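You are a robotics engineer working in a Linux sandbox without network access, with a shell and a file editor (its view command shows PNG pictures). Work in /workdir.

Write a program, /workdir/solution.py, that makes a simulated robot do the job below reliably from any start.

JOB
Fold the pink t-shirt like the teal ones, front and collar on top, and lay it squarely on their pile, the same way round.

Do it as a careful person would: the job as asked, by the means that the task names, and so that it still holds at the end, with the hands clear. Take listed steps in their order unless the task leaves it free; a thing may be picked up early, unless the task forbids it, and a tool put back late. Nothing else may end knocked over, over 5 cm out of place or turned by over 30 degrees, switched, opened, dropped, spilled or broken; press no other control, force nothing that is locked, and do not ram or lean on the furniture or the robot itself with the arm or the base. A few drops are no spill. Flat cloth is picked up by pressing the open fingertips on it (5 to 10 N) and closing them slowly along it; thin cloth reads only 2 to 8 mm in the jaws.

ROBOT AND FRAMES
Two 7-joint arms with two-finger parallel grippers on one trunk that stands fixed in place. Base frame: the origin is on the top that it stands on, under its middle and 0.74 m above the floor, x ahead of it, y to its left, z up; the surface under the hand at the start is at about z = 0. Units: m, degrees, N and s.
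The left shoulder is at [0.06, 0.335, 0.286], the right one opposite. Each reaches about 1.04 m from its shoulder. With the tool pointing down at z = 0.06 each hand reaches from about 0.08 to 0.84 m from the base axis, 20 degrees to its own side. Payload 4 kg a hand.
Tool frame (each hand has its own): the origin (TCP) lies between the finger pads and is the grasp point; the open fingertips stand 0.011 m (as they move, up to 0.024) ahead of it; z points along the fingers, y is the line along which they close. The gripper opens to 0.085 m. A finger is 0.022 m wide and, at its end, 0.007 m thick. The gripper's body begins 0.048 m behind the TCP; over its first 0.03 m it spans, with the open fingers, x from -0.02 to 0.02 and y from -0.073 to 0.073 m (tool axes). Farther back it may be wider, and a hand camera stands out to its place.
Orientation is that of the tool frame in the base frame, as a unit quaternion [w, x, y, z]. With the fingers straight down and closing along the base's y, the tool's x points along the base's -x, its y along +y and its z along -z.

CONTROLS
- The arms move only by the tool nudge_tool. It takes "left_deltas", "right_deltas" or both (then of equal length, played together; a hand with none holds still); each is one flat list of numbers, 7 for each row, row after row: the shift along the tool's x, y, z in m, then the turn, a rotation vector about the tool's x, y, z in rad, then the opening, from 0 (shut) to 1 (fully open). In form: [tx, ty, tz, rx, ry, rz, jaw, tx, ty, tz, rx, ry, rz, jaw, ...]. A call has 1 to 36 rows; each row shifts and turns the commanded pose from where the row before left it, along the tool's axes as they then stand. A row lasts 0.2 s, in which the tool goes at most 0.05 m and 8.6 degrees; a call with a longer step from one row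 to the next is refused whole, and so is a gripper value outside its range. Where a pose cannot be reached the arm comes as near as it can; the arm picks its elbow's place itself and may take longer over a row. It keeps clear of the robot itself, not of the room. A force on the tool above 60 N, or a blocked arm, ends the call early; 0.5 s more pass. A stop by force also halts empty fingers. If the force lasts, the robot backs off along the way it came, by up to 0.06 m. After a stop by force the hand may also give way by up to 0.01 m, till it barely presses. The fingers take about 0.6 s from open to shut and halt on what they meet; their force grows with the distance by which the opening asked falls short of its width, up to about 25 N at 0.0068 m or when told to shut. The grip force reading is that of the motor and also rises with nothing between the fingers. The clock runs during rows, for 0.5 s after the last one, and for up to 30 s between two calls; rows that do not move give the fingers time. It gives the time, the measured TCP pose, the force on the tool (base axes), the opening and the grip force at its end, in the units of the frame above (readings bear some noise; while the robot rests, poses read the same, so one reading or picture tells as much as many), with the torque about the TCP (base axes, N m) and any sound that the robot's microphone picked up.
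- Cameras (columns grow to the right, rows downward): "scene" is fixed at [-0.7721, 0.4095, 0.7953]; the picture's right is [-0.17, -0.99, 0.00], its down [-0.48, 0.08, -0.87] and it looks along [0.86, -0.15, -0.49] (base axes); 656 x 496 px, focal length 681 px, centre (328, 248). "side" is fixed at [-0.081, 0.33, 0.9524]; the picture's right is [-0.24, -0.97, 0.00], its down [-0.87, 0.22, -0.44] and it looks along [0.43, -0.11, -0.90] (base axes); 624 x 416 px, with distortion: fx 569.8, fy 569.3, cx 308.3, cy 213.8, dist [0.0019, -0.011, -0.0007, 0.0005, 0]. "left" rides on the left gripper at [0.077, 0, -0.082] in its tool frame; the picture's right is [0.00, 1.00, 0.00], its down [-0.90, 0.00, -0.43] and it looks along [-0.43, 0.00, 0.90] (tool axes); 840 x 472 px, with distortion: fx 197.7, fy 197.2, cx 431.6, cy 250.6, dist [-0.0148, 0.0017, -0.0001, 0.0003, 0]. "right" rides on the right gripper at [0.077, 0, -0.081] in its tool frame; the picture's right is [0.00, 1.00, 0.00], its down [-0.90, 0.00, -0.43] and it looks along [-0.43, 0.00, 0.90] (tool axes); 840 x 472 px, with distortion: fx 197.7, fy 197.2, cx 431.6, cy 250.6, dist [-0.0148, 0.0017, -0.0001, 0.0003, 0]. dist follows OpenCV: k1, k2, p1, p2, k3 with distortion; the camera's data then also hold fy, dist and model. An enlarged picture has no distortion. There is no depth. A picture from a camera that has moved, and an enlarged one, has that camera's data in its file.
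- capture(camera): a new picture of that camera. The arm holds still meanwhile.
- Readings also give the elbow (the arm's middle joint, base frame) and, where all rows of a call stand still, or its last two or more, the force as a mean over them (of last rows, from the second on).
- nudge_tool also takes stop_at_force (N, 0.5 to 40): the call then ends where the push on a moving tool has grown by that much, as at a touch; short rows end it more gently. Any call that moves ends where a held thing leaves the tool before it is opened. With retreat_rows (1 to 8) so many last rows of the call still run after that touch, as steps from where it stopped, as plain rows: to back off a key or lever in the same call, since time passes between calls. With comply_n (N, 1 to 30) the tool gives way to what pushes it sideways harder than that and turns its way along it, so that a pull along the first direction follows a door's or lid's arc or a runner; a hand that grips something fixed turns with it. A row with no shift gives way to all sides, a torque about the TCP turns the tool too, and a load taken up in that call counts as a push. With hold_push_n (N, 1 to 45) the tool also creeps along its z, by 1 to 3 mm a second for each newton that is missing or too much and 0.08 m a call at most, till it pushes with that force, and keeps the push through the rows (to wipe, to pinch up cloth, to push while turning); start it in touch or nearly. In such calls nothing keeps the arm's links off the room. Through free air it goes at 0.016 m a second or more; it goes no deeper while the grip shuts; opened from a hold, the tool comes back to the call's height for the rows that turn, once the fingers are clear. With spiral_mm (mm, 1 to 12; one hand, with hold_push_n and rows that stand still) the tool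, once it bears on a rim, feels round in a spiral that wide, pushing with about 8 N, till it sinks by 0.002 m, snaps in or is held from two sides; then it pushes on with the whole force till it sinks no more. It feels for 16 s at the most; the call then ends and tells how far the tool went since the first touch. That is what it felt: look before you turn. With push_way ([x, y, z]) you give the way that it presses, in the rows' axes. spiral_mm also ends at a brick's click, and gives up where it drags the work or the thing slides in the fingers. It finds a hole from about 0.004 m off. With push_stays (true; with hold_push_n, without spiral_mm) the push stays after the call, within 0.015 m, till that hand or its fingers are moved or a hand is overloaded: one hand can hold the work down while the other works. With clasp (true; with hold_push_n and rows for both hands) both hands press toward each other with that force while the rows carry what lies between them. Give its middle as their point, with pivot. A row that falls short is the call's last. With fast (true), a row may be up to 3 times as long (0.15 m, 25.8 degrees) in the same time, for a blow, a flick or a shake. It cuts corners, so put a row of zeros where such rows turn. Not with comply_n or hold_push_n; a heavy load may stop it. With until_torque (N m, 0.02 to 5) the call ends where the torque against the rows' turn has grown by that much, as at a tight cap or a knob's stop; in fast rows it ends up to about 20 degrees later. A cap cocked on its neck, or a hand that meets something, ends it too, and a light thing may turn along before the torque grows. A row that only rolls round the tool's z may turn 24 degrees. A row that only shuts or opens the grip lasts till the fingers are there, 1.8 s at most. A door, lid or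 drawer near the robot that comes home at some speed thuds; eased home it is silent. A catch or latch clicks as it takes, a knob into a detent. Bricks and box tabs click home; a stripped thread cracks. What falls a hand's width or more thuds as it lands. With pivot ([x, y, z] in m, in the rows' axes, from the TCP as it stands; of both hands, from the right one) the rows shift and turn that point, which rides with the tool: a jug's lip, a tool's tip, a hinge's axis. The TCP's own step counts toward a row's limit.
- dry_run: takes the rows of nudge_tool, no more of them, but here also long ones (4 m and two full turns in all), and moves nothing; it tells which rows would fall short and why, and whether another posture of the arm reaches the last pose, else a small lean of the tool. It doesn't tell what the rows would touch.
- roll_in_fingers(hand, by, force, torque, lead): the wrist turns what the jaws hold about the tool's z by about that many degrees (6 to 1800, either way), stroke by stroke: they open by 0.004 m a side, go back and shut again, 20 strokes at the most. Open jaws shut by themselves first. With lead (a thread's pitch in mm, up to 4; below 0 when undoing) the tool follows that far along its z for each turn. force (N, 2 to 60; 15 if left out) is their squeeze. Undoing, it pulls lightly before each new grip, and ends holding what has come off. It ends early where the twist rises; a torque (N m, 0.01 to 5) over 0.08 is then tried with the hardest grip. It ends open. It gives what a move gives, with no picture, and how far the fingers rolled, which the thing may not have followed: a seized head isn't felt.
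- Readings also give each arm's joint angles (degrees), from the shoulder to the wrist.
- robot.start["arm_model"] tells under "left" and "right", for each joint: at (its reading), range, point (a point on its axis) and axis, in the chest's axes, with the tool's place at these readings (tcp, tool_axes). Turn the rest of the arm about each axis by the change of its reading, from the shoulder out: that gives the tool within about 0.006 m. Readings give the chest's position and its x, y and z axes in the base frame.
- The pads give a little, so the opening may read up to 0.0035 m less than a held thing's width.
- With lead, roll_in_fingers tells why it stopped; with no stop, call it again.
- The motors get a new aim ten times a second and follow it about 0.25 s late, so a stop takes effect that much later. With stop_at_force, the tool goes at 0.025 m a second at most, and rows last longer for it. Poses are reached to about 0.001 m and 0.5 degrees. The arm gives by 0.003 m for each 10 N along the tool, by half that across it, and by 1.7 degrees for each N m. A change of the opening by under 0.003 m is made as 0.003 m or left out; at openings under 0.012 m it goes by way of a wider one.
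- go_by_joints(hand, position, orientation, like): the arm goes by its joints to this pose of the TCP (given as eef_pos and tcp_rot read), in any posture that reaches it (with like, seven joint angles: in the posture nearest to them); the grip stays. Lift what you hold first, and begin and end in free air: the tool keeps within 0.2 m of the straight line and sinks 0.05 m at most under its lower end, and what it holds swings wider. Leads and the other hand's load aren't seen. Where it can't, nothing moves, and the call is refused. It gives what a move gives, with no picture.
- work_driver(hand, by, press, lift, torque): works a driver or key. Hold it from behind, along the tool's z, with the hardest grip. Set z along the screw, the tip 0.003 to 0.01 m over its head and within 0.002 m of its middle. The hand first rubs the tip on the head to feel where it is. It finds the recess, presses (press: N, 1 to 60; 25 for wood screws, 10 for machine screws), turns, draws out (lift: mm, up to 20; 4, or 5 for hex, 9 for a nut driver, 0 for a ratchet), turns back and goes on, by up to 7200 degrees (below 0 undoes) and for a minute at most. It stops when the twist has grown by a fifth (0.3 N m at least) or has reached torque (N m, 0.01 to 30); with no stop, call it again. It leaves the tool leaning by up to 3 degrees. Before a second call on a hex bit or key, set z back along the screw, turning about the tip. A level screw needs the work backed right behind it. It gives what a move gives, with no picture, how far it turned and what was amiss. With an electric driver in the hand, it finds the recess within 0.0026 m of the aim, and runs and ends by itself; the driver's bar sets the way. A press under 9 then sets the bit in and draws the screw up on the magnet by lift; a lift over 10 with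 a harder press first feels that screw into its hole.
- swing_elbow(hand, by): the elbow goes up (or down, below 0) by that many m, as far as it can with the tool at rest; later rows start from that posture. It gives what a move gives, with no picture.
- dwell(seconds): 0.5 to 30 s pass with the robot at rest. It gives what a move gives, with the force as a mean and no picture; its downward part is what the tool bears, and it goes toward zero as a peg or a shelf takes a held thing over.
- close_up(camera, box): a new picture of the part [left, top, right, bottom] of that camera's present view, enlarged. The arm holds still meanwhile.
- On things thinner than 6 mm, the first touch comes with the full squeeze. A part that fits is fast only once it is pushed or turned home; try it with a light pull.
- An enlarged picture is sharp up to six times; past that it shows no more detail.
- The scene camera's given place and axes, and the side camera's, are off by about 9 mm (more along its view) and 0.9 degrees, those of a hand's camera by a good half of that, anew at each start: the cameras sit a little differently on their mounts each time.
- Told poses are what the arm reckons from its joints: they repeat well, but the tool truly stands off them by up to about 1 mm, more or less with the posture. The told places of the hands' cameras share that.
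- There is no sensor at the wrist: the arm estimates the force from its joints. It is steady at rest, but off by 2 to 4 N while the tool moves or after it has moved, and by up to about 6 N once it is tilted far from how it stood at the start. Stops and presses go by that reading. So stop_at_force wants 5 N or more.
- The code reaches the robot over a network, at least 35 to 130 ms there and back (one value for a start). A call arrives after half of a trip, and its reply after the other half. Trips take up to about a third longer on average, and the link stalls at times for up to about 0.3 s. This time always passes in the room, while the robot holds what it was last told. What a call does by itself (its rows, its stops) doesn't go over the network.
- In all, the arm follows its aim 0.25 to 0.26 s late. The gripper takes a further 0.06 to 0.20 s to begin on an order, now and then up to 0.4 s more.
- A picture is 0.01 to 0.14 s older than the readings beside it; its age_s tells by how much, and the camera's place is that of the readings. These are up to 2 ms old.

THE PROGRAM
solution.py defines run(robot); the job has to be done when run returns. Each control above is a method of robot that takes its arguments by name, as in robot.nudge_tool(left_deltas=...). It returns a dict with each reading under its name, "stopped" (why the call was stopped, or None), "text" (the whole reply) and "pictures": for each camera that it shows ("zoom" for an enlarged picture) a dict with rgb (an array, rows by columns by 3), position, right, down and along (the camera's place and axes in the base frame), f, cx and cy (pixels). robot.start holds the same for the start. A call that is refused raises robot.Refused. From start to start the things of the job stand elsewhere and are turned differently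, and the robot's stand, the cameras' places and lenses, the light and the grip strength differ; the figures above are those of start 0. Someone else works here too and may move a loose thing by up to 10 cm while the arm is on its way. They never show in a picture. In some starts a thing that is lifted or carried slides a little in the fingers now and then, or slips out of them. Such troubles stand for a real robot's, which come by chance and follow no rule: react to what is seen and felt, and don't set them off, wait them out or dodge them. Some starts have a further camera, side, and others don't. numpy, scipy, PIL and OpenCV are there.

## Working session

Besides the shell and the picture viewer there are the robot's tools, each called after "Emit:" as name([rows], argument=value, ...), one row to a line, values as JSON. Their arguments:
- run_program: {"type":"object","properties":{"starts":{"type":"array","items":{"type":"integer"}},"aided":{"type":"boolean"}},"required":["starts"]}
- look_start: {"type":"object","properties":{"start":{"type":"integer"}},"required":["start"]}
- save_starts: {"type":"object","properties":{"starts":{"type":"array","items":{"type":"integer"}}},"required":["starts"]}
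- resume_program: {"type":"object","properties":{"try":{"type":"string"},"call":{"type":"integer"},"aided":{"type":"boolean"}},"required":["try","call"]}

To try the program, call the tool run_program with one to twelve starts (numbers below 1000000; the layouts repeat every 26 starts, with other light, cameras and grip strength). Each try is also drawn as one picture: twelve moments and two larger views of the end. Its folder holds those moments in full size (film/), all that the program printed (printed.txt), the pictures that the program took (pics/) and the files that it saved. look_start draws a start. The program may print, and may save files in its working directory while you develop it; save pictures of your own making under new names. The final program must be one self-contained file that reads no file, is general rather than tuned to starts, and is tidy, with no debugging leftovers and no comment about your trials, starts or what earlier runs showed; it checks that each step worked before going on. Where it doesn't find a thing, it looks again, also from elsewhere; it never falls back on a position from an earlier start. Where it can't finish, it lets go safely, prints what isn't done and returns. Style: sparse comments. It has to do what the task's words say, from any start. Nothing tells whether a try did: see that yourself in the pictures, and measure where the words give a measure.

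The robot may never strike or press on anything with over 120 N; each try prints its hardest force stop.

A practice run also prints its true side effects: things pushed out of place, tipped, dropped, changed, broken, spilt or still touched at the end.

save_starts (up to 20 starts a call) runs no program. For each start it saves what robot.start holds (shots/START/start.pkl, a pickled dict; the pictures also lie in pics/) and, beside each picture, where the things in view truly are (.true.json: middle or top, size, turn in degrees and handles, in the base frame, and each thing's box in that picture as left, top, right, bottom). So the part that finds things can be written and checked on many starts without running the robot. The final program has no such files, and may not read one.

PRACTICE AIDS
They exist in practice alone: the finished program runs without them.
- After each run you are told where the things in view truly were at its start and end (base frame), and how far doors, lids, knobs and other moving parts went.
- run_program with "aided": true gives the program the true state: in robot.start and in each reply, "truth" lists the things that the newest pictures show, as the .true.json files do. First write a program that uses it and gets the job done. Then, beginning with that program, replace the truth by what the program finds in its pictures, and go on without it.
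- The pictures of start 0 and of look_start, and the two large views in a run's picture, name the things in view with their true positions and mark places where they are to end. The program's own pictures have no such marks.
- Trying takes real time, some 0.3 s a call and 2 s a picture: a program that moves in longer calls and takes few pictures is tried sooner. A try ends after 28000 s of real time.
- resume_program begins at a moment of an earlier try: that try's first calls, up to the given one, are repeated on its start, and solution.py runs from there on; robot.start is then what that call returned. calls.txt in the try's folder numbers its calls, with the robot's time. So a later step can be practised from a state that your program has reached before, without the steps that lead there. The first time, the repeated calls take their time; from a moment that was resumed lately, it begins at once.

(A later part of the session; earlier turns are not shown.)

```bash
cd /workdir; wc -l src/*.py x_exp.py; cat src/a_core.py
```

```text
  409 src/a_core.py
  121 src/b_moves.py
  484 src/c_sight.py
  409 src/d_job.py
   35 x_exp.py
 1458 total
"""Fold the pink t-shirt like the teal ones and lay it on their pile."""
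import heapq
import itertools
from collections import namedtuple

import cv2
import numpy as np
from scipy import ndimage, optimize
from scipy.spatial.transform import Rotation

HANDS = ('left', 'right')
UP = np.array([0.0, 0.0, 1.0])
JAW = 0.085
PAD = 0.022  # from the TCP to the ends of the shut fingers


def rot(axis, angle):
    angle = np.asarray(angle, float)
    i, j = (axis + 1) % 3, (axis + 2) % 3
    m = np.zeros(angle.shape + (3, 3))
    m[..., axis, axis] = 1
    m[..., i, i] = m[..., j, j] = np.cos(angle)
    m[..., j, i] = np.sin(angle)
    m[..., i, j] = -np.sin(angle)
    return m


def facing(yaw, tilt=0.0, side=0.0):
    """Fingers down, camera toward yaw; tilt swings the fingers toward the camera, side across it."""
    return rot(2, yaw) @ rot(1, -np.asarray(tilt)) @ rot(0, np.pi + np.asarray(side))


def rotvec(m):
    return Rotation.from_matrix(m).as_rotvec()


def turned(v):
    return Rotation.from_rotvec(v).as_matrix()


def wrap(a):
    return (a + np.pi) % (2 * np.pi) - np.pi


def unit(v):
    return v / (np.linalg.norm(v, axis=-1, keepdims=True) + 1e-12)


def heading(v):
    return np.arctan2(v[..., 1], v[..., 0])


def along(a):
    return np.stack([np.cos(a), np.sin(a)], -1)


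def perp(v):
    return np.stack([-v[..., 1], v[..., 0]], -1)


def dist(a, b):
    return np.linalg.norm(np.subtract(a, b), axis=-1)


def at(xy, z):
    return np.array([xy[0], xy[1], z], float)


def over(x, limit):
    return np.maximum(x - limit, 0)


# ---------------------------------------------------------------- arms

TOOL_BALLS = np.array([[0, 0, -0.22, 0.048], [0, 0, -0.14, 0.046], [0.05, 0.024, -0.163, 0.03], [0.05, -0.024, -0.163, 0.03],
                       [0, 0.024, -0.072, 0.039], [0, -0.024, -0.072, 0.039], [0.077, 0, -0.092, 0.024], [0, 0, -0.012, 0.026]])
RADII = np.r_[[0.066] * 3, [0.06] * 3, TOOL_BALLS[:, 3]]
POST = np.array([[0.01, 0, 0.05, 0.065]] + [[-0.06, 0, z, 0.03] for z in np.arange(0.1, 1.0, 0.05)])


class Arm:
    """Angles are swing, shoulder, upper arm roll, elbow, forearm roll, wrist and hand roll."""

    def __init__(self, model, chest):
        pts, side = np.array(model['point']) + chest, np.sign(model['axis'][0][2])
        self.shoulder = at(pts[0], pts[1, 2])
        self.upper, self.fore = dist(pts[3], pts[1]), dist(pts[5], pts[3])
        self.hand = dist(np.array(model['tcp']) + chest, pts[5])
        self.signs = np.array([side, 1, -side, 1, -side, 1, -side])
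        self.limit = np.array(model['range'])[:, 1]
        self.column = np.array([[*self.shoulder[:2], z, 0.052] for z in np.arange(0.03, 0.3, 0.05)])

    def solve(self, p, r):
        """The angles for a tool pose, with the elbow straight up."""
        w = p - self.hand * r[..., 2] - self.shoulder
        reach = np.linalg.norm(w, axis=-1)
        bend = np.arccos(np.clip((reach ** 2 - self.upper ** 2 - self.fore ** 2) / (2 * self.upper * self.fore), -1, 1))
        lean = (np.arctan2(np.hypot(w[..., 0], w[..., 1]), w[..., 2])
                - np.arctan2(self.fore * np.sin(bend), self.upper + self.fore * np.cos(bend)))
        swing = heading(w)
        m = rot(1, -lean - bend) @ rot(2, -swing) @ r * [-1, -1, 1]
        roll = wrap(2 * np.arctan2(m[..., 1, 2], m[..., 0, 2])) / 2
        m = rot(2, -roll) @ m
        wrist = np.arctan2(m[..., 0, 2], m[..., 2, 2])
        return np.stack([swing, lean, 0 * lean, bend, roll, wrist, np.arctan2(m[..., 1, 0], m[..., 1, 1])], -1)

    def links(self, q):
        upper = rot(2, q[..., 0]) @ rot(1, q[..., 1])
        fore = upper @ rot(2, q[..., 2]) @ rot(1, q[..., 3])
        r = fore @ rot(2, q[..., 4]) @ rot(1, q[..., 5]) @ rot(2, q[..., 6]) * [-1, -1, 1]
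        elbow = self.shoulder + self.upper * upper[..., 2]
        wrist = elbow + self.fore * fore[..., 2]
        return wrist + self.hand * r[..., 2], r, elbow, wrist

    def balls(self, q):
        p, r, elbow, wrist = self.links(q)
        arm = [a + (b - a) * k / 3 for a, b in ((self.shoulder, elbow), (elbow, wrist)) for k in (1, 2, 3)]
        return np.concatenate([np.stack(arm, -2), p[..., None, :] + TOOL_BALLS[:, :3] @ np.swapaxes(r, -1, -2)], -2)

    def strain(self, q, roll=1.0):
        """Above 1 near the joints' ends and the singular postures."""
        d = np.degrees(np.abs(q))
        room = self.limit - d
        return ((over(14, room[..., [0, 6]]) / 5) ** 2).sum(-1) + (over(7, room[..., 3]) / 2.5) ** 2 \
            + (over(10, room[..., 5]) / 4) ** 2 + (over(32, d[..., 3]) / 8) ** 2 + (over(roll * d[..., 4], 35) / 25) ** 2 \
            + (over(d[..., 6], 110) / 120) ** 2

    def drift(self, path, q):
        """The angles that the least joint motion gives along a path of poses."""
        angles = []
        for goal, turn in path:
            for _ in range(2):
                r, p, axes, points = np.eye(3), self.shoulder, [], []
                for axis, angle, length in zip((2, 1, 2, 1, 2, 1, 2), q, (0, 0, self.upper, 0, self.fore, 0, self.hand)):
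                    axes.append(r[:, axis])
                    points.append(p)
                    r = r @ rot(axis, angle)
                    p = p + length * r[:, 2]
                jacobian = np.c_[np.cross(axes, p - points), axes].T
                error = np.r_[goal - p, np.cross((r * [-1, -1, 1]).T, turn.T).sum(0) / 2]
                q = q + jacobian.T @ np.linalg.solve(jacobian @ jacobian.T + 1e-4 * np.eye(6), error)
            angles.append(q)
        return np.array(angles)

    def stops(self, start, goal):
        """The start, the goal and postures to pass through on the way."""
        raised = [self.solve(p + z * UP, r) for p, r, _, _ in map(self.links, (start, goal)) for z in (0.1, 0.22)]
        parked = [np.array([swing, lean, 0, bend, 0, min(np.pi - lean - bend, 1.8), (start[6] + goal[6]) / 2])
                  for swing in (start[0], (start[0] + goal[0]) / 2, goal[0], 0, 0.5 * np.sign(self.shoulder[1]))
                  for lean, bend in ((0.05, 1.45), (0.45, 1.1), (0.7, 0.7))]
        return np.array([start, goal] + [q for q in raised + parked if self.strain(q) < 4])


def gap(a, ra, b, rb):
    d = (a * a).sum(-1)[..., :, None] + (b * b).sum(-1)[..., None, :] - 2 * a @ np.swapaxes(b, -1, -2)
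    return (np.sqrt(np.maximum(d, 0)) - ra[:, None] - rb).min((-1, -2))


def crowding(clearance):
    return (over(0.03, clearance) / 0.014) ** 2


def lines(start, poses, pace=None, swing=0.145):
    """Straight lines through the poses, the hands in step."""
    rows, last = {h: [] for h in poses}, dict(start)
    for goals in zip(*poses.values()):
        goals = dict(zip(poses, goals))
        turn = {h: rotvec(last[h][1].T @ g['r']) for h, g in goals.items()}
        n = int(np.ceil(max(max(dist(g['p'], last[h][0]) / (pace or g['speed']), np.linalg.norm(turn[h]) / swing, 0.5)
                            for h, g in goals.items())))
        for h, g in goals.items():
            p, r = last[h]
            rows[h] += [(p + (g['p'] - p) * i / n, r @ turned(turn[h] * i / n)) for i in range(1, n + 1)]
            last[h] = g['p'], g['r']
    return rows


# A place for the fingertips: the jaws close along `jaws`, give or take `slack` degrees; `level` keeps both tips at one height.
Way = namedtuple('Way', 'p jaws slack level speed', defaults=(False, 0.04))
Plan = namedtuple('Plan', 'cost worst poses lift down end')


class Planner:
    def __init__(self, start):
        self.arm = {h: Arm(start['arm_model'][h], np.array(start['chest position'])) for h in HANDS}
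        self.fixed = np.vstack([POST] + [a.column for a in self.arm.values()])
        self.shun = {h: np.vstack([POST, self.arm[h].column, self.arm[other].column + [0, 0, 0.04, 0.02]])
                     for h, other in zip(HANDS, HANDS[::-1])}
        self.walls = []

    def clearance(self, hand, balls, floor=-0.005):
        """How far the arm stays from the robot's stand, the walls and a level floor."""
        shun = self.shun[hand]
        return np.min([gap(balls[..., 3:, :], RADII[3:], shun[:, :3], shun[:, 3]) + 0.005, (balls[..., :-1, 2] - RADII[:-1]).min(-1) - floor]
                      + [(offset - balls[..., :2] @ normal - RADII).min(-1) - 0.01 for normal, offset in self.walls], 0)

    def hindrance(self, hand, q, roll=1.0):
        balls = self.arm[hand].balls(q)
        return self.arm[hand].strain(q, roll) + crowding(self.clearance(hand, balls)), balls

    def route(self, stops, here=(0, 0), barred=()):
        """The cheapest clear way to the goals, one arm at a time and straight in its joints, as pairs of stops."""
        still = [self.arm[h].balls(q) for h, q in zip(HANDS, stops)]
        need = min(0.02, gap(still[0][:2], RADII, still[1][:2], RADII).min(),
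                   *(self.clearance(h, balls[:2]).min() for h, balls in zip(HANDS, still))) - 0.005
        share, queue, done = np.linspace(0, 1, 17)[:, None, None], [(0, 0, [here])], set()
        while queue:
            _, cost, path = heapq.heappop(queue)
            here = path[-1]
            if here == (1, 1):
                return path[1:]
            if here in done:
                continue
            done.add(here)
            for n, h in enumerate(HANDS):
                change = stops[n] - stops[n][here[n]]
                balls = self.arm[h].balls(stops[n][here[n]] + share * change)
                clear = np.minimum(self.clearance(h, balls), gap(balls, RADII, still[1 - n][here[1 - n]], RADII)).min(0)
                tips = balls[:, :, -1]
                sink = np.minimum(np.minimum(tips[0, :, 2], tips[-1, :, 2]), 0.16) - tips[:, :, 2].min(0)
                stray = dist(tips, tips[0] + share * (tips[-1] - tips[0])).max(0)
                extra = 1 + 0.3 * np.abs(change).max(1) + 2 * crowding(clear - 0.02)
                for k in np.flatnonzero((clear > need) & (sink < 0.015) & (stray < 0.17)):
                    there = (here[0], k) if n else (k, here[1])
                    if there not in done and (here, there) not in barred:
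                        heapq.heappush(queue, (cost + extra[k] + sum(i != 1 for i in there), cost + extra[k], path + [there]))
        return None

    def choices(self, hand, way, most=70):
        offs = np.radians(np.arange(-way.slack, way.slack + 1, 15))
        twist = np.r_[offs, offs + np.pi]
        yaws = way.jaws + np.pi / 2 + twist
        tilts = np.radians([0, -10, 10, -20, 20, -30, 30, -40, 40, -50, 50][:9 if way.level else 11])
        sides = np.radians([0] if way.level else [0, -15, 15, -30, 30, -45, 45])
        k, tilt, side = (g.ravel() for g in np.meshgrid(np.arange(len(yaws)), tilts, sides))
        r = facing(yaws[k], tilt, side)
        p = way.p - PAD * r[..., 2] + np.outer(0.011 * np.abs(np.sin(tilt)) * way.level, UP)
        q = self.arm[hand].solve(p, r)
        cost, balls = self.hindrance(hand, q)
        hard = cost.copy()
        cost = cost + (tilt / 0.6) ** 2 * (1.0 if way.level else 0.25) + (side / 0.6) ** 2 * 0.4
        cost = cost + (over(0.22, dist(balls[:, 5, :2], self.arm[hand].shoulder[:2])) / 0.06) ** 2
        cost = cost + 0.3 * (wrap(2 * twist[k]) / 2) ** 2 / np.radians(max(way.slack, 15)) ** 2
        rank = np.zeros(len(k))
        for i in range(len(yaws)):
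            rank[k == i] = cost[k == i].argsort().argsort()
        keep = np.lexsort((cost, rank + 100 * (hard > 12)))[:most]
        return dict(p=p[keep], r=r[keep], q=q[keep], cost=cost[keep], hard=hard[keep], balls=balls[keep], twist=twist[k][keep])

    def plan(self, ways, now=None):
        """Best tool orientations for a list of both hands' ways: total cost, worst hindrance, poses by hand."""
        steps = [[self.choices(h, way[h]) for h in HANDS] for way in ways]
        total, back, pairs = None, [], []
        for k, (a, b) in enumerate(steps):
            pair = crowding(gap(a['balls'][:, None], RADII, b['balls'][None], RADII))
            pairs.append(pair)
            here = pair + a['cost'][:, None] + b['cost']
            if k == 0:
                if now:
                    first = [self.change(now[h], c) for h, c in zip(HANDS, steps[0])]
                    here = here + first[0].T + first[1]
                total = here
                continue
            ta, tb = (self.change(u, v) for u, v in zip(steps[k - 1], steps[k]))
            part = total[:, None, :] + ta[:, :, None]
            ia, part = part.argmin(0), part.min(0)
            part = part[:, :, None] + tb[None]
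            back.append((ia, part.argmin(1)))
            total = part.min(1) + here
        i, j = np.unravel_index(total.argmin(), total.shape)
        picks = [(i, j)]
        for ia, ib in back[::-1]:
            j = ib[i, j]
            i = ia[i, j]
            picks.insert(0, (i, j))
        worst = max(pair[i, j] + max(a['hard'][i], b['hard'][j]) for pair, (a, b), (i, j) in zip(pairs, steps, picks))
        poses = {h: [dict({key: s[n][key][ij[n]] for key in ('p', 'r', 'q', 'twist')}, speed=way[h].speed)
                     for s, ij, way in zip(steps, picks, ways)] for n, h in enumerate(HANDS)}
        return total.min(), worst, poses

    def rehearse(self, poses):
        """The worst hindrance on the lines between the poses, with the elbows where they would drift."""
        rows = lines({h: (poses[h][0]['p'], poses[h][0]['r']) for h in HANDS}, poses, pace=0.06, swing=0.25)
        cost, balls = 0, []
        for h in HANDS:
            c, b = self.hindrance(h, self.arm[h].drift(rows[h], poses[h][0]['q']), roll=0.3)
            cost = cost + c
            balls.append(b)
        return (cost + crowding(gap(balls[0], RADII, balls[1], RADII))).max()

    def choose(self, options, rehearsals=4):
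        """The best Plan for several options, each a cost, the steps up, the steps down and the end pose."""
        plans = []
        for extra, lift, down, end in options:
            cost, worst, poses = self.plan(lift + down)
            plans.append(Plan(cost + extra, worst, poses, lift, down, end))
        plans.sort(key=lambda plan: plan.cost)
        for k, plan in enumerate(plans[:rehearsals]):
            if k and plan.cost > min(p.cost for p in plans[:k]):
                break
            worst = self.rehearse(plan.poses)
            plans[k] = plan._replace(cost=plan.cost + over(worst, plan.worst), worst=max(worst, plan.worst))
        return min(plans[:max(rehearsals, 1)], key=lambda plan: plan.cost)

    def respan(self, plan, change):
        """The plan's poses on the way down, with the hands farther apart by `change`."""
        out = unit(plan.down[0]['left'].p - plan.down[0]['right'].p) * change / 2
        shift, count = {'left': out, 'right': -out}, len(plan.lift)
        if change > -0.04:
            return {h: [dict(pose, p=pose['p'] + shift[h]) for pose in plan.poses[h][count:]] for h in HANDS}
        steps = [{h: way._replace(p=way.p + shift[h]) for h, way in step.items()} for step in plan.down]
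        return self.plan(steps, {h: plan.poses[h][count - 1] for h in HANDS})[2]

    @staticmethod
    def change(u, v):
        dq = np.atleast_2d(u['q'])[:, None] - v['q']
        dq[..., 6] += dq[..., 4] * np.cos(v['q'][:, 5])
        cost = (dq ** 2) @ [0.5, 0.5, 0, 0.5, 0.5, 1.0, 0.4] + 100.0 * (np.abs(dq[..., 6]) > 2.6) + 100.0 * (np.abs(dq[..., 4]) > 1.7)
        ru = u['r'].reshape(-1, 3, 3)
        cost = cost + 2.0 * ((ru[:, None, :, 2] - v['r'][:, :, 2]) ** 2).sum(-1)
        return cost + 5.0 * wrap(np.atleast_1d(u['twist'])[:, None] - v['twist']) ** 2


class Robot:
    def __init__(self, robot):
        self.link, self.state = robot, robot.start
        self.planner = Planner(robot.start)
        self.arm = self.planner.arm
        self.jaw = {h: min(1.0, robot.start[h + '_opening'] / JAW) for h in HANDS}

    def pose(self, hand):
        w, x, y, z = self.state[hand + '_tcp_rot']
        return np.array(self.state[hand + '_eef_pos']), Rotation.from_quat([x, y, z, w]).as_matrix()

    def tip(self, hand):
        p, r = self.pose(hand)
        return p + PAD * r[:, 2]

    def posture(self, hand):
        return np.radians(self.state[hand + '_joint angles']) * self.arm[hand].signs

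    def holds(self, hand):
        return self.jaw[hand] == 0 and self.state[hand + '_opening'] > 0.0009

    def holding(self):
        return all(self.holds(h) for h in HANDS)

    def play(self, rows, **options):
        """rows: for each hand a list of (position, rotation, opening). Returns why it stopped, if it did."""
        for first in range(0, len(next(iter(rows.values()))), 36):
            args = {}
            for hand, path in rows.items():
                p, r = self.pose(hand)
                flat = []
                for p1, r1, jaw in path[first:first + 36]:
                    longest = 0.14 if options.get('fast') else 0.0495
                    shift, turn = r.T @ (p1 - p), rotvec(r.T @ r1)
                    shift *= min(1, longest / (np.linalg.norm(shift) + 1e-12))
                    turn *= min(1, 3 * longest / (np.linalg.norm(turn) + 1e-12))
                    flat += [*shift, *turn, min(max(jaw, 0), 1)]
                    p, r = p + r @ shift, r @ turned(turn)
                args[hand + '_deltas'] = [float(v) for v in flat]
                self.jaw[hand] = flat[-1]
            self.state = self.link.nudge_tool(**args, **options)
            if self.state['stopped']:
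                self.note('STOP', self.state['text'][:300])
                return self.state['stopped']
            if not options and max(dist(self.pose(h)[0], path[:first + 36][-1][0]) for h, path in rows.items()) > 0.025:
                self.note('SHORT', self.state['text'][:400])
                return 'the hand fell short'
        return None

    def rows(self, poses, jaw=None):
        rows = lines({h: self.pose(h) for h in poses}, poses)
        return {h: [(p, r, (jaw or {}).get(h, self.jaw[h])) for p, r in rows[h]] for h in rows}

    def follow(self, poses, jaw=None, **options):
        return self.play(self.rows(poses, jaw), **options)

    def shift(self, moves, speed=0.04, jaw=None, **options):
        return self.follow({h: [dict(p=self.pose(h)[0] + d, r=self.pose(h)[1], speed=speed)] for h, d in moves.items()}, jaw, **options)

    def stops(self, goal):
        return [self.arm[h].stops(self.posture(h), goal[h]) for h in HANDS]

    def travel(self, goal):
        """Empty hands through free air to the arm angles in goal. Tells whether they got there."""
        stops, here, barred = self.stops(goal), (0, 0), set()
        while here != (1, 1):
            route = self.planner.route(stops, here, barred)
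            if route is None or len(barred) > 10:
                self.note('NOROUTE', len(barred))
                return False
            n = int(route[0][0] == here[0])
            arm, q = self.arm[HANDS[n]], stops[n][route[0][n]]
            p, r, _, _ = arm.links(q)
            try:
                self.state = self.link.go_by_joints(hand=HANDS[n], position=p.tolist(), like=np.degrees(q * arm.signs).tolist(),
                                                    orientation=np.roll(Rotation.from_matrix(r).as_quat(), 1).tolist())
            except self.link.Refused as refusal:
                self.note('REFUSED', HANDS[n], here, route[0], np.degrees(q), refusal)
                barred.add((here, route[0]))
                continue
            self.note('went', HANDS[n], [int(k) for k in route[0]], np.degrees(np.abs(q - self.posture(HANDS[n])).max()), dist(self.pose(HANDS[n])[0], p))
            if self.state['stopped']:
                self.note('STOPJ', self.state['text'][:300])
                return False
            here = route[0]
        return True
```

```bash
cd /workdir; cat src/b_moves.py x_exp.py
```

```text
# ---------------------------------------------------------------- handling cloth

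def part(poses, first, last=None):
    return {h: p[first:last] for h, p in poses.items()}


def bar(centre, angle, span, z, slack=30, **how):
    """Both hands on a level line; the angle runs from the right hand to the left."""
    return {h: Way(at(centre + s * along(angle) * span / 2, z), angle + np.pi / 2, slack, **how) for h, s in zip(HANDS, (1, -1))}


def natural(angle):
    return wrap(angle - np.pi / 2) + np.pi / 2


def lift_steps(grips, centre, angle, span, height, floors=(0, 0), rise=0.12, slack=45, first=0):
    """From a pinch at the grips (left, right) up to hanging at centre."""
    c0, a0, s0 = np.mean(grips, 0), natural(heading(grips[0] - grips[1])), dist(*grips)
    steps = [bar(c0, a0, s0, 0, first, level=True), bar(c0, a0, s0, rise + max(floors), min(slack, 30))]
    for way, floor in zip(steps[0].values(), floors):
        way.p[2] = floor
    count = max(2, int(np.ceil(abs(angle - a0) / 0.8)))
    for t in np.arange(1, count + 1) / count:
        steps.append(bar(c0 + (centre - c0) * t ** 1.3, a0 + (angle - a0) * t, s0 + (span - s0) * t, rise + (height - rise) * t ** 0.5, slack))
    return steps


class Hands(Robot):
    def __init__(self, robot):
        super().__init__(robot)
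        self.mount = {}
        for h in HANDS:
            (p, r), cam = self.pose(h), robot.start['pictures'][h]
            self.mount[h] = r.T @ (cam['position'] - p), r.T @ np.array([cam['right'], cam['down'], cam['along']]).T

    def vantage(self, points):
        """Arm angles from which both hand cameras see the points."""
        centre, found = points.mean(0), {}
        for h, side in zip(HANDS, (1, -1)):
            dx, dy, z, yaw, tilt = (g.ravel() for g in np.meshgrid([-0.06, 0.02, 0.1], [0.04, 0.13, 0.22, 0.32], [0.26, 0.34, 0.42, 0.48],
                                                                   np.radians(np.arange(0, 360, 20)), [-0.4, -0.2, 0, 0.2, 0.4]))
            p, r = np.c_[centre[0] + dx, centre[1] + side * dy, z], facing(yaw, tilt)
            q = self.arm[h].solve(p, r)
            cost, balls = self.planner.hindrance(h, q)
            eye = p + r @ self.mount[h][0]
            ray = (points - eye[:, None]) @ (r @ self.mount[h][1])
            x, y = (ray[..., k] / np.maximum(ray[..., 2], 0.01) for k in (0, 1))
            cost = cost + 40 * (over(np.abs(x), 1.6) + over(-y, 1.15) + over(y, 0.1)).mean(1)
            cost = cost + 2.0 * (dist(eye[:, :2], centre[:2]) / eye[:, 2]) ** 2 + 1.5 * z + 0.05 * ((q - self.posture(h)) ** 2).sum(1)
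            keep = np.concatenate([np.flatnonzero(dy == d)[np.argsort(cost[dy == d])[:12]] for d in np.unique(dy)])
            found[h] = q[keep], cost[keep], balls[keep]
        (qa, ca, ba), (qb, cb, bb) = found['left'], found['right']
        total = ca[:, None] + cb + crowding(gap(ba[:, None], RADII, bb[None], RADII) - 0.04)
        i, j = np.unravel_index(total.argmin(), total.shape)
        return {'left': qa[i], 'right': qb[j]}

    def above(self, poses):
        return {h: self.arm[h].solve(poses[h][0]['p'] + 0.1 * UP, poses[h][0]['r']) for h in HANDS}

    def pinch(self, poses, width, thick, inward):
        """Presses the open fingertips on the cloth and shuts them; a hand that misses tries again farther in."""
        for attempt in range(3):
            goals = {h: [dict(poses[h][0], p=poses[h][0]['p'] + at(attempt * inward[h], thick + 0.003), speed=0.03)]
                     for h in HANDS if not self.holds(h)}
            if attempt:
                self.note('again', list(goals))
                self.shift(dict.fromkeys(goals, 0.03 * UP), 0.01, dict.fromkeys(goals, width / JAW))
            if self.follow(goals, dict.fromkeys(goals, width / JAW)):
                return False
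            for h in goals:
                if self.tip(h)[2] > 0.04:
                    self.shift({h: (0.01 - self.tip(h)[2]) * UP}, 0.003, stop_at_force=6)
            rows = {}
            for h in goals:
                p, r = self.pose(h)
                rows[h] = [(p + 0.0004 * (k % 2) * r[:, 0], r, share * width / JAW) for k, share in enumerate((1, 1, 1, 0.5, 0, 0, 0))]
            self.play(rows, hold_push_n=7)
            if self.holding():
                return True
        return False

    def carry(self, poses):
        """Follows the poses for as long as a hand holds the cloth."""
        rows = self.rows(poses)
        while True:
            before = sum(self.holds(h) for h in HANDS)
            if not self.play(rows):
                return True
            if not 0 < sum(self.holds(h) for h in HANDS) < before:
                return False
            here = np.argmin(sum(dist([row[0] for row in rows[h]], self.pose(h)[0]) for h in rows))
            rows = part(rows, min(here + 1, len(rows['left']) - 1))

    def put_back(self, poses):
        """Returns along the poses to just above the first."""
        here = np.argmin(sum(dist([pose['p'] for pose in poses[h]], self.pose(h)[0]) for h in HANDS))
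        self.carry({h: poses[h][max(here - 1, 1):0:-1] + [dict(poses[h][0], p=poses[h][0]['p'] + 0.04 * UP)] for h in HANDS})

    def stretch(self, most):
        """Draws the hands apart until the cloth is taut, to `most` at the widest."""
        line = self.tip('left') - self.tip('right')
        out = unit(line * [1, 1, 0])
        room = (most - np.linalg.norm(line)) / 2
        if room > 0.002 and self.holding():
            if self.shift({'left': out * room, 'right': -out * room}, speed=0.004, stop_at_force=6) and self.holding():
                self.note('taut')
                self.shift({'left': -out * 0.006, 'right': out * 0.006})
        return dist(self.tip('left'), self.tip('right'))

    def let_go(self, slide=np.zeros(3), width=0.04):
        rows = {}
        for h in HANDS:
            p, r = self.pose(h)
            rows[h] = [(p + slide * t + 0.0004 * (k % 2) * UP, r, width / JAW) for k, t in enumerate((0, 0.1, 0.4, 0.7, 1))]
            rows[h] += [(p + slide + z * UP, r, jaw) for z, jaw in ((0.02, width / JAW), (0.05, width / JAW), (0.09, 1), (0.11, 1))]
        self.play(rows)

    def note(self, *words):
        pass


import os, time, json

class Exp(Job):
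    def __init__(s, robot, P):
        super().__init__(robot); s.t0 = time.time(); s.f = open('log.txt', 'w'); s.P = P; s.tag = 'first'; s.count = 0; s.truth = {}
    def note(s, *a):
        st = s.state
        print(f"[{st['t']:.0f}|{time.time() - s.t0:.0f}]", *[np.round(x, 3).tolist() if isinstance(x, (np.ndarray, float)) else x for x in a],
              '| o', [round(float(st[h + '_opening']) * 1000, 1) for h in HANDS], 'tip', [s.tip(h).round(3).tolist() for h in HANDS],
              'F', [np.round(st[h + '_contact_force']).astype(int).tolist() for h in HANDS], 'q3', [st[h + '_joint angles'][2] for h in HANDS], st.get('stopped'), file=s.f, flush=True)
    def settle(s, views):
        views = super().settle(views); s.count += 1
        for v in views: v.jpg = cv2.imencode('.jpg', v.rgb[..., ::-1], [cv2.IMWRITE_JPEG_QUALITY, 95])[1]
        import pickle
        pickle.dump(dict(views=[dict(hand=v.hand, jpg=v.jpg, told=v.told, k=v.k, lens=v.lens, clear=np.packbits(v.clear), error=s.errors[v.hand]) for v in views],
                         edges=s.edges, pile=s.pile, spot=s.spot, t=s.state['t']), open(f'k{s.count:02d}_{s.tag}.pkl', 'wb'))
        return views
    def watch(s, tag):
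        if 'half' in tag or 'pile' in tag:
            for c in ('scene', 'side', 'left'):
                if c in s.link.start['pictures']: cv2.imwrite(f'w{s.count:02d}_{tag}_{c}.jpg', s.link.capture(camera=c)['pictures'][c]['rgb'][..., ::-1])
    def perform(s, lay, plan):
        s.tag = lay.name; return super().perform(lay, plan)
    def measure_pile(s):
        tag, s.tag = s.tag, 'pilelook'; r = super().measure_pile(); s.tag = tag if s.history else 'start'; return r
    def late(s): return time.time() - s.t0 > s.P['late'] or 'pile' in s.history or (s.history and os.path.exists('/workdir/tmp/smoke'))

def E(**k): return dict(dict(sweep=0.008, land=-0.02, xr=-0.19, hr=0.15, late=3000, crease=0.007, width=0.035), **k)
VARIANTS = {}

def run(robot):
    n = int(os.getcwd().split('start')[-1]); s = Exp(robot, VARIANTS.get(n, E()))
    r = s.work(); s.note('result', r); print('done', r, s.history, round(time.time() - s.t0))
```

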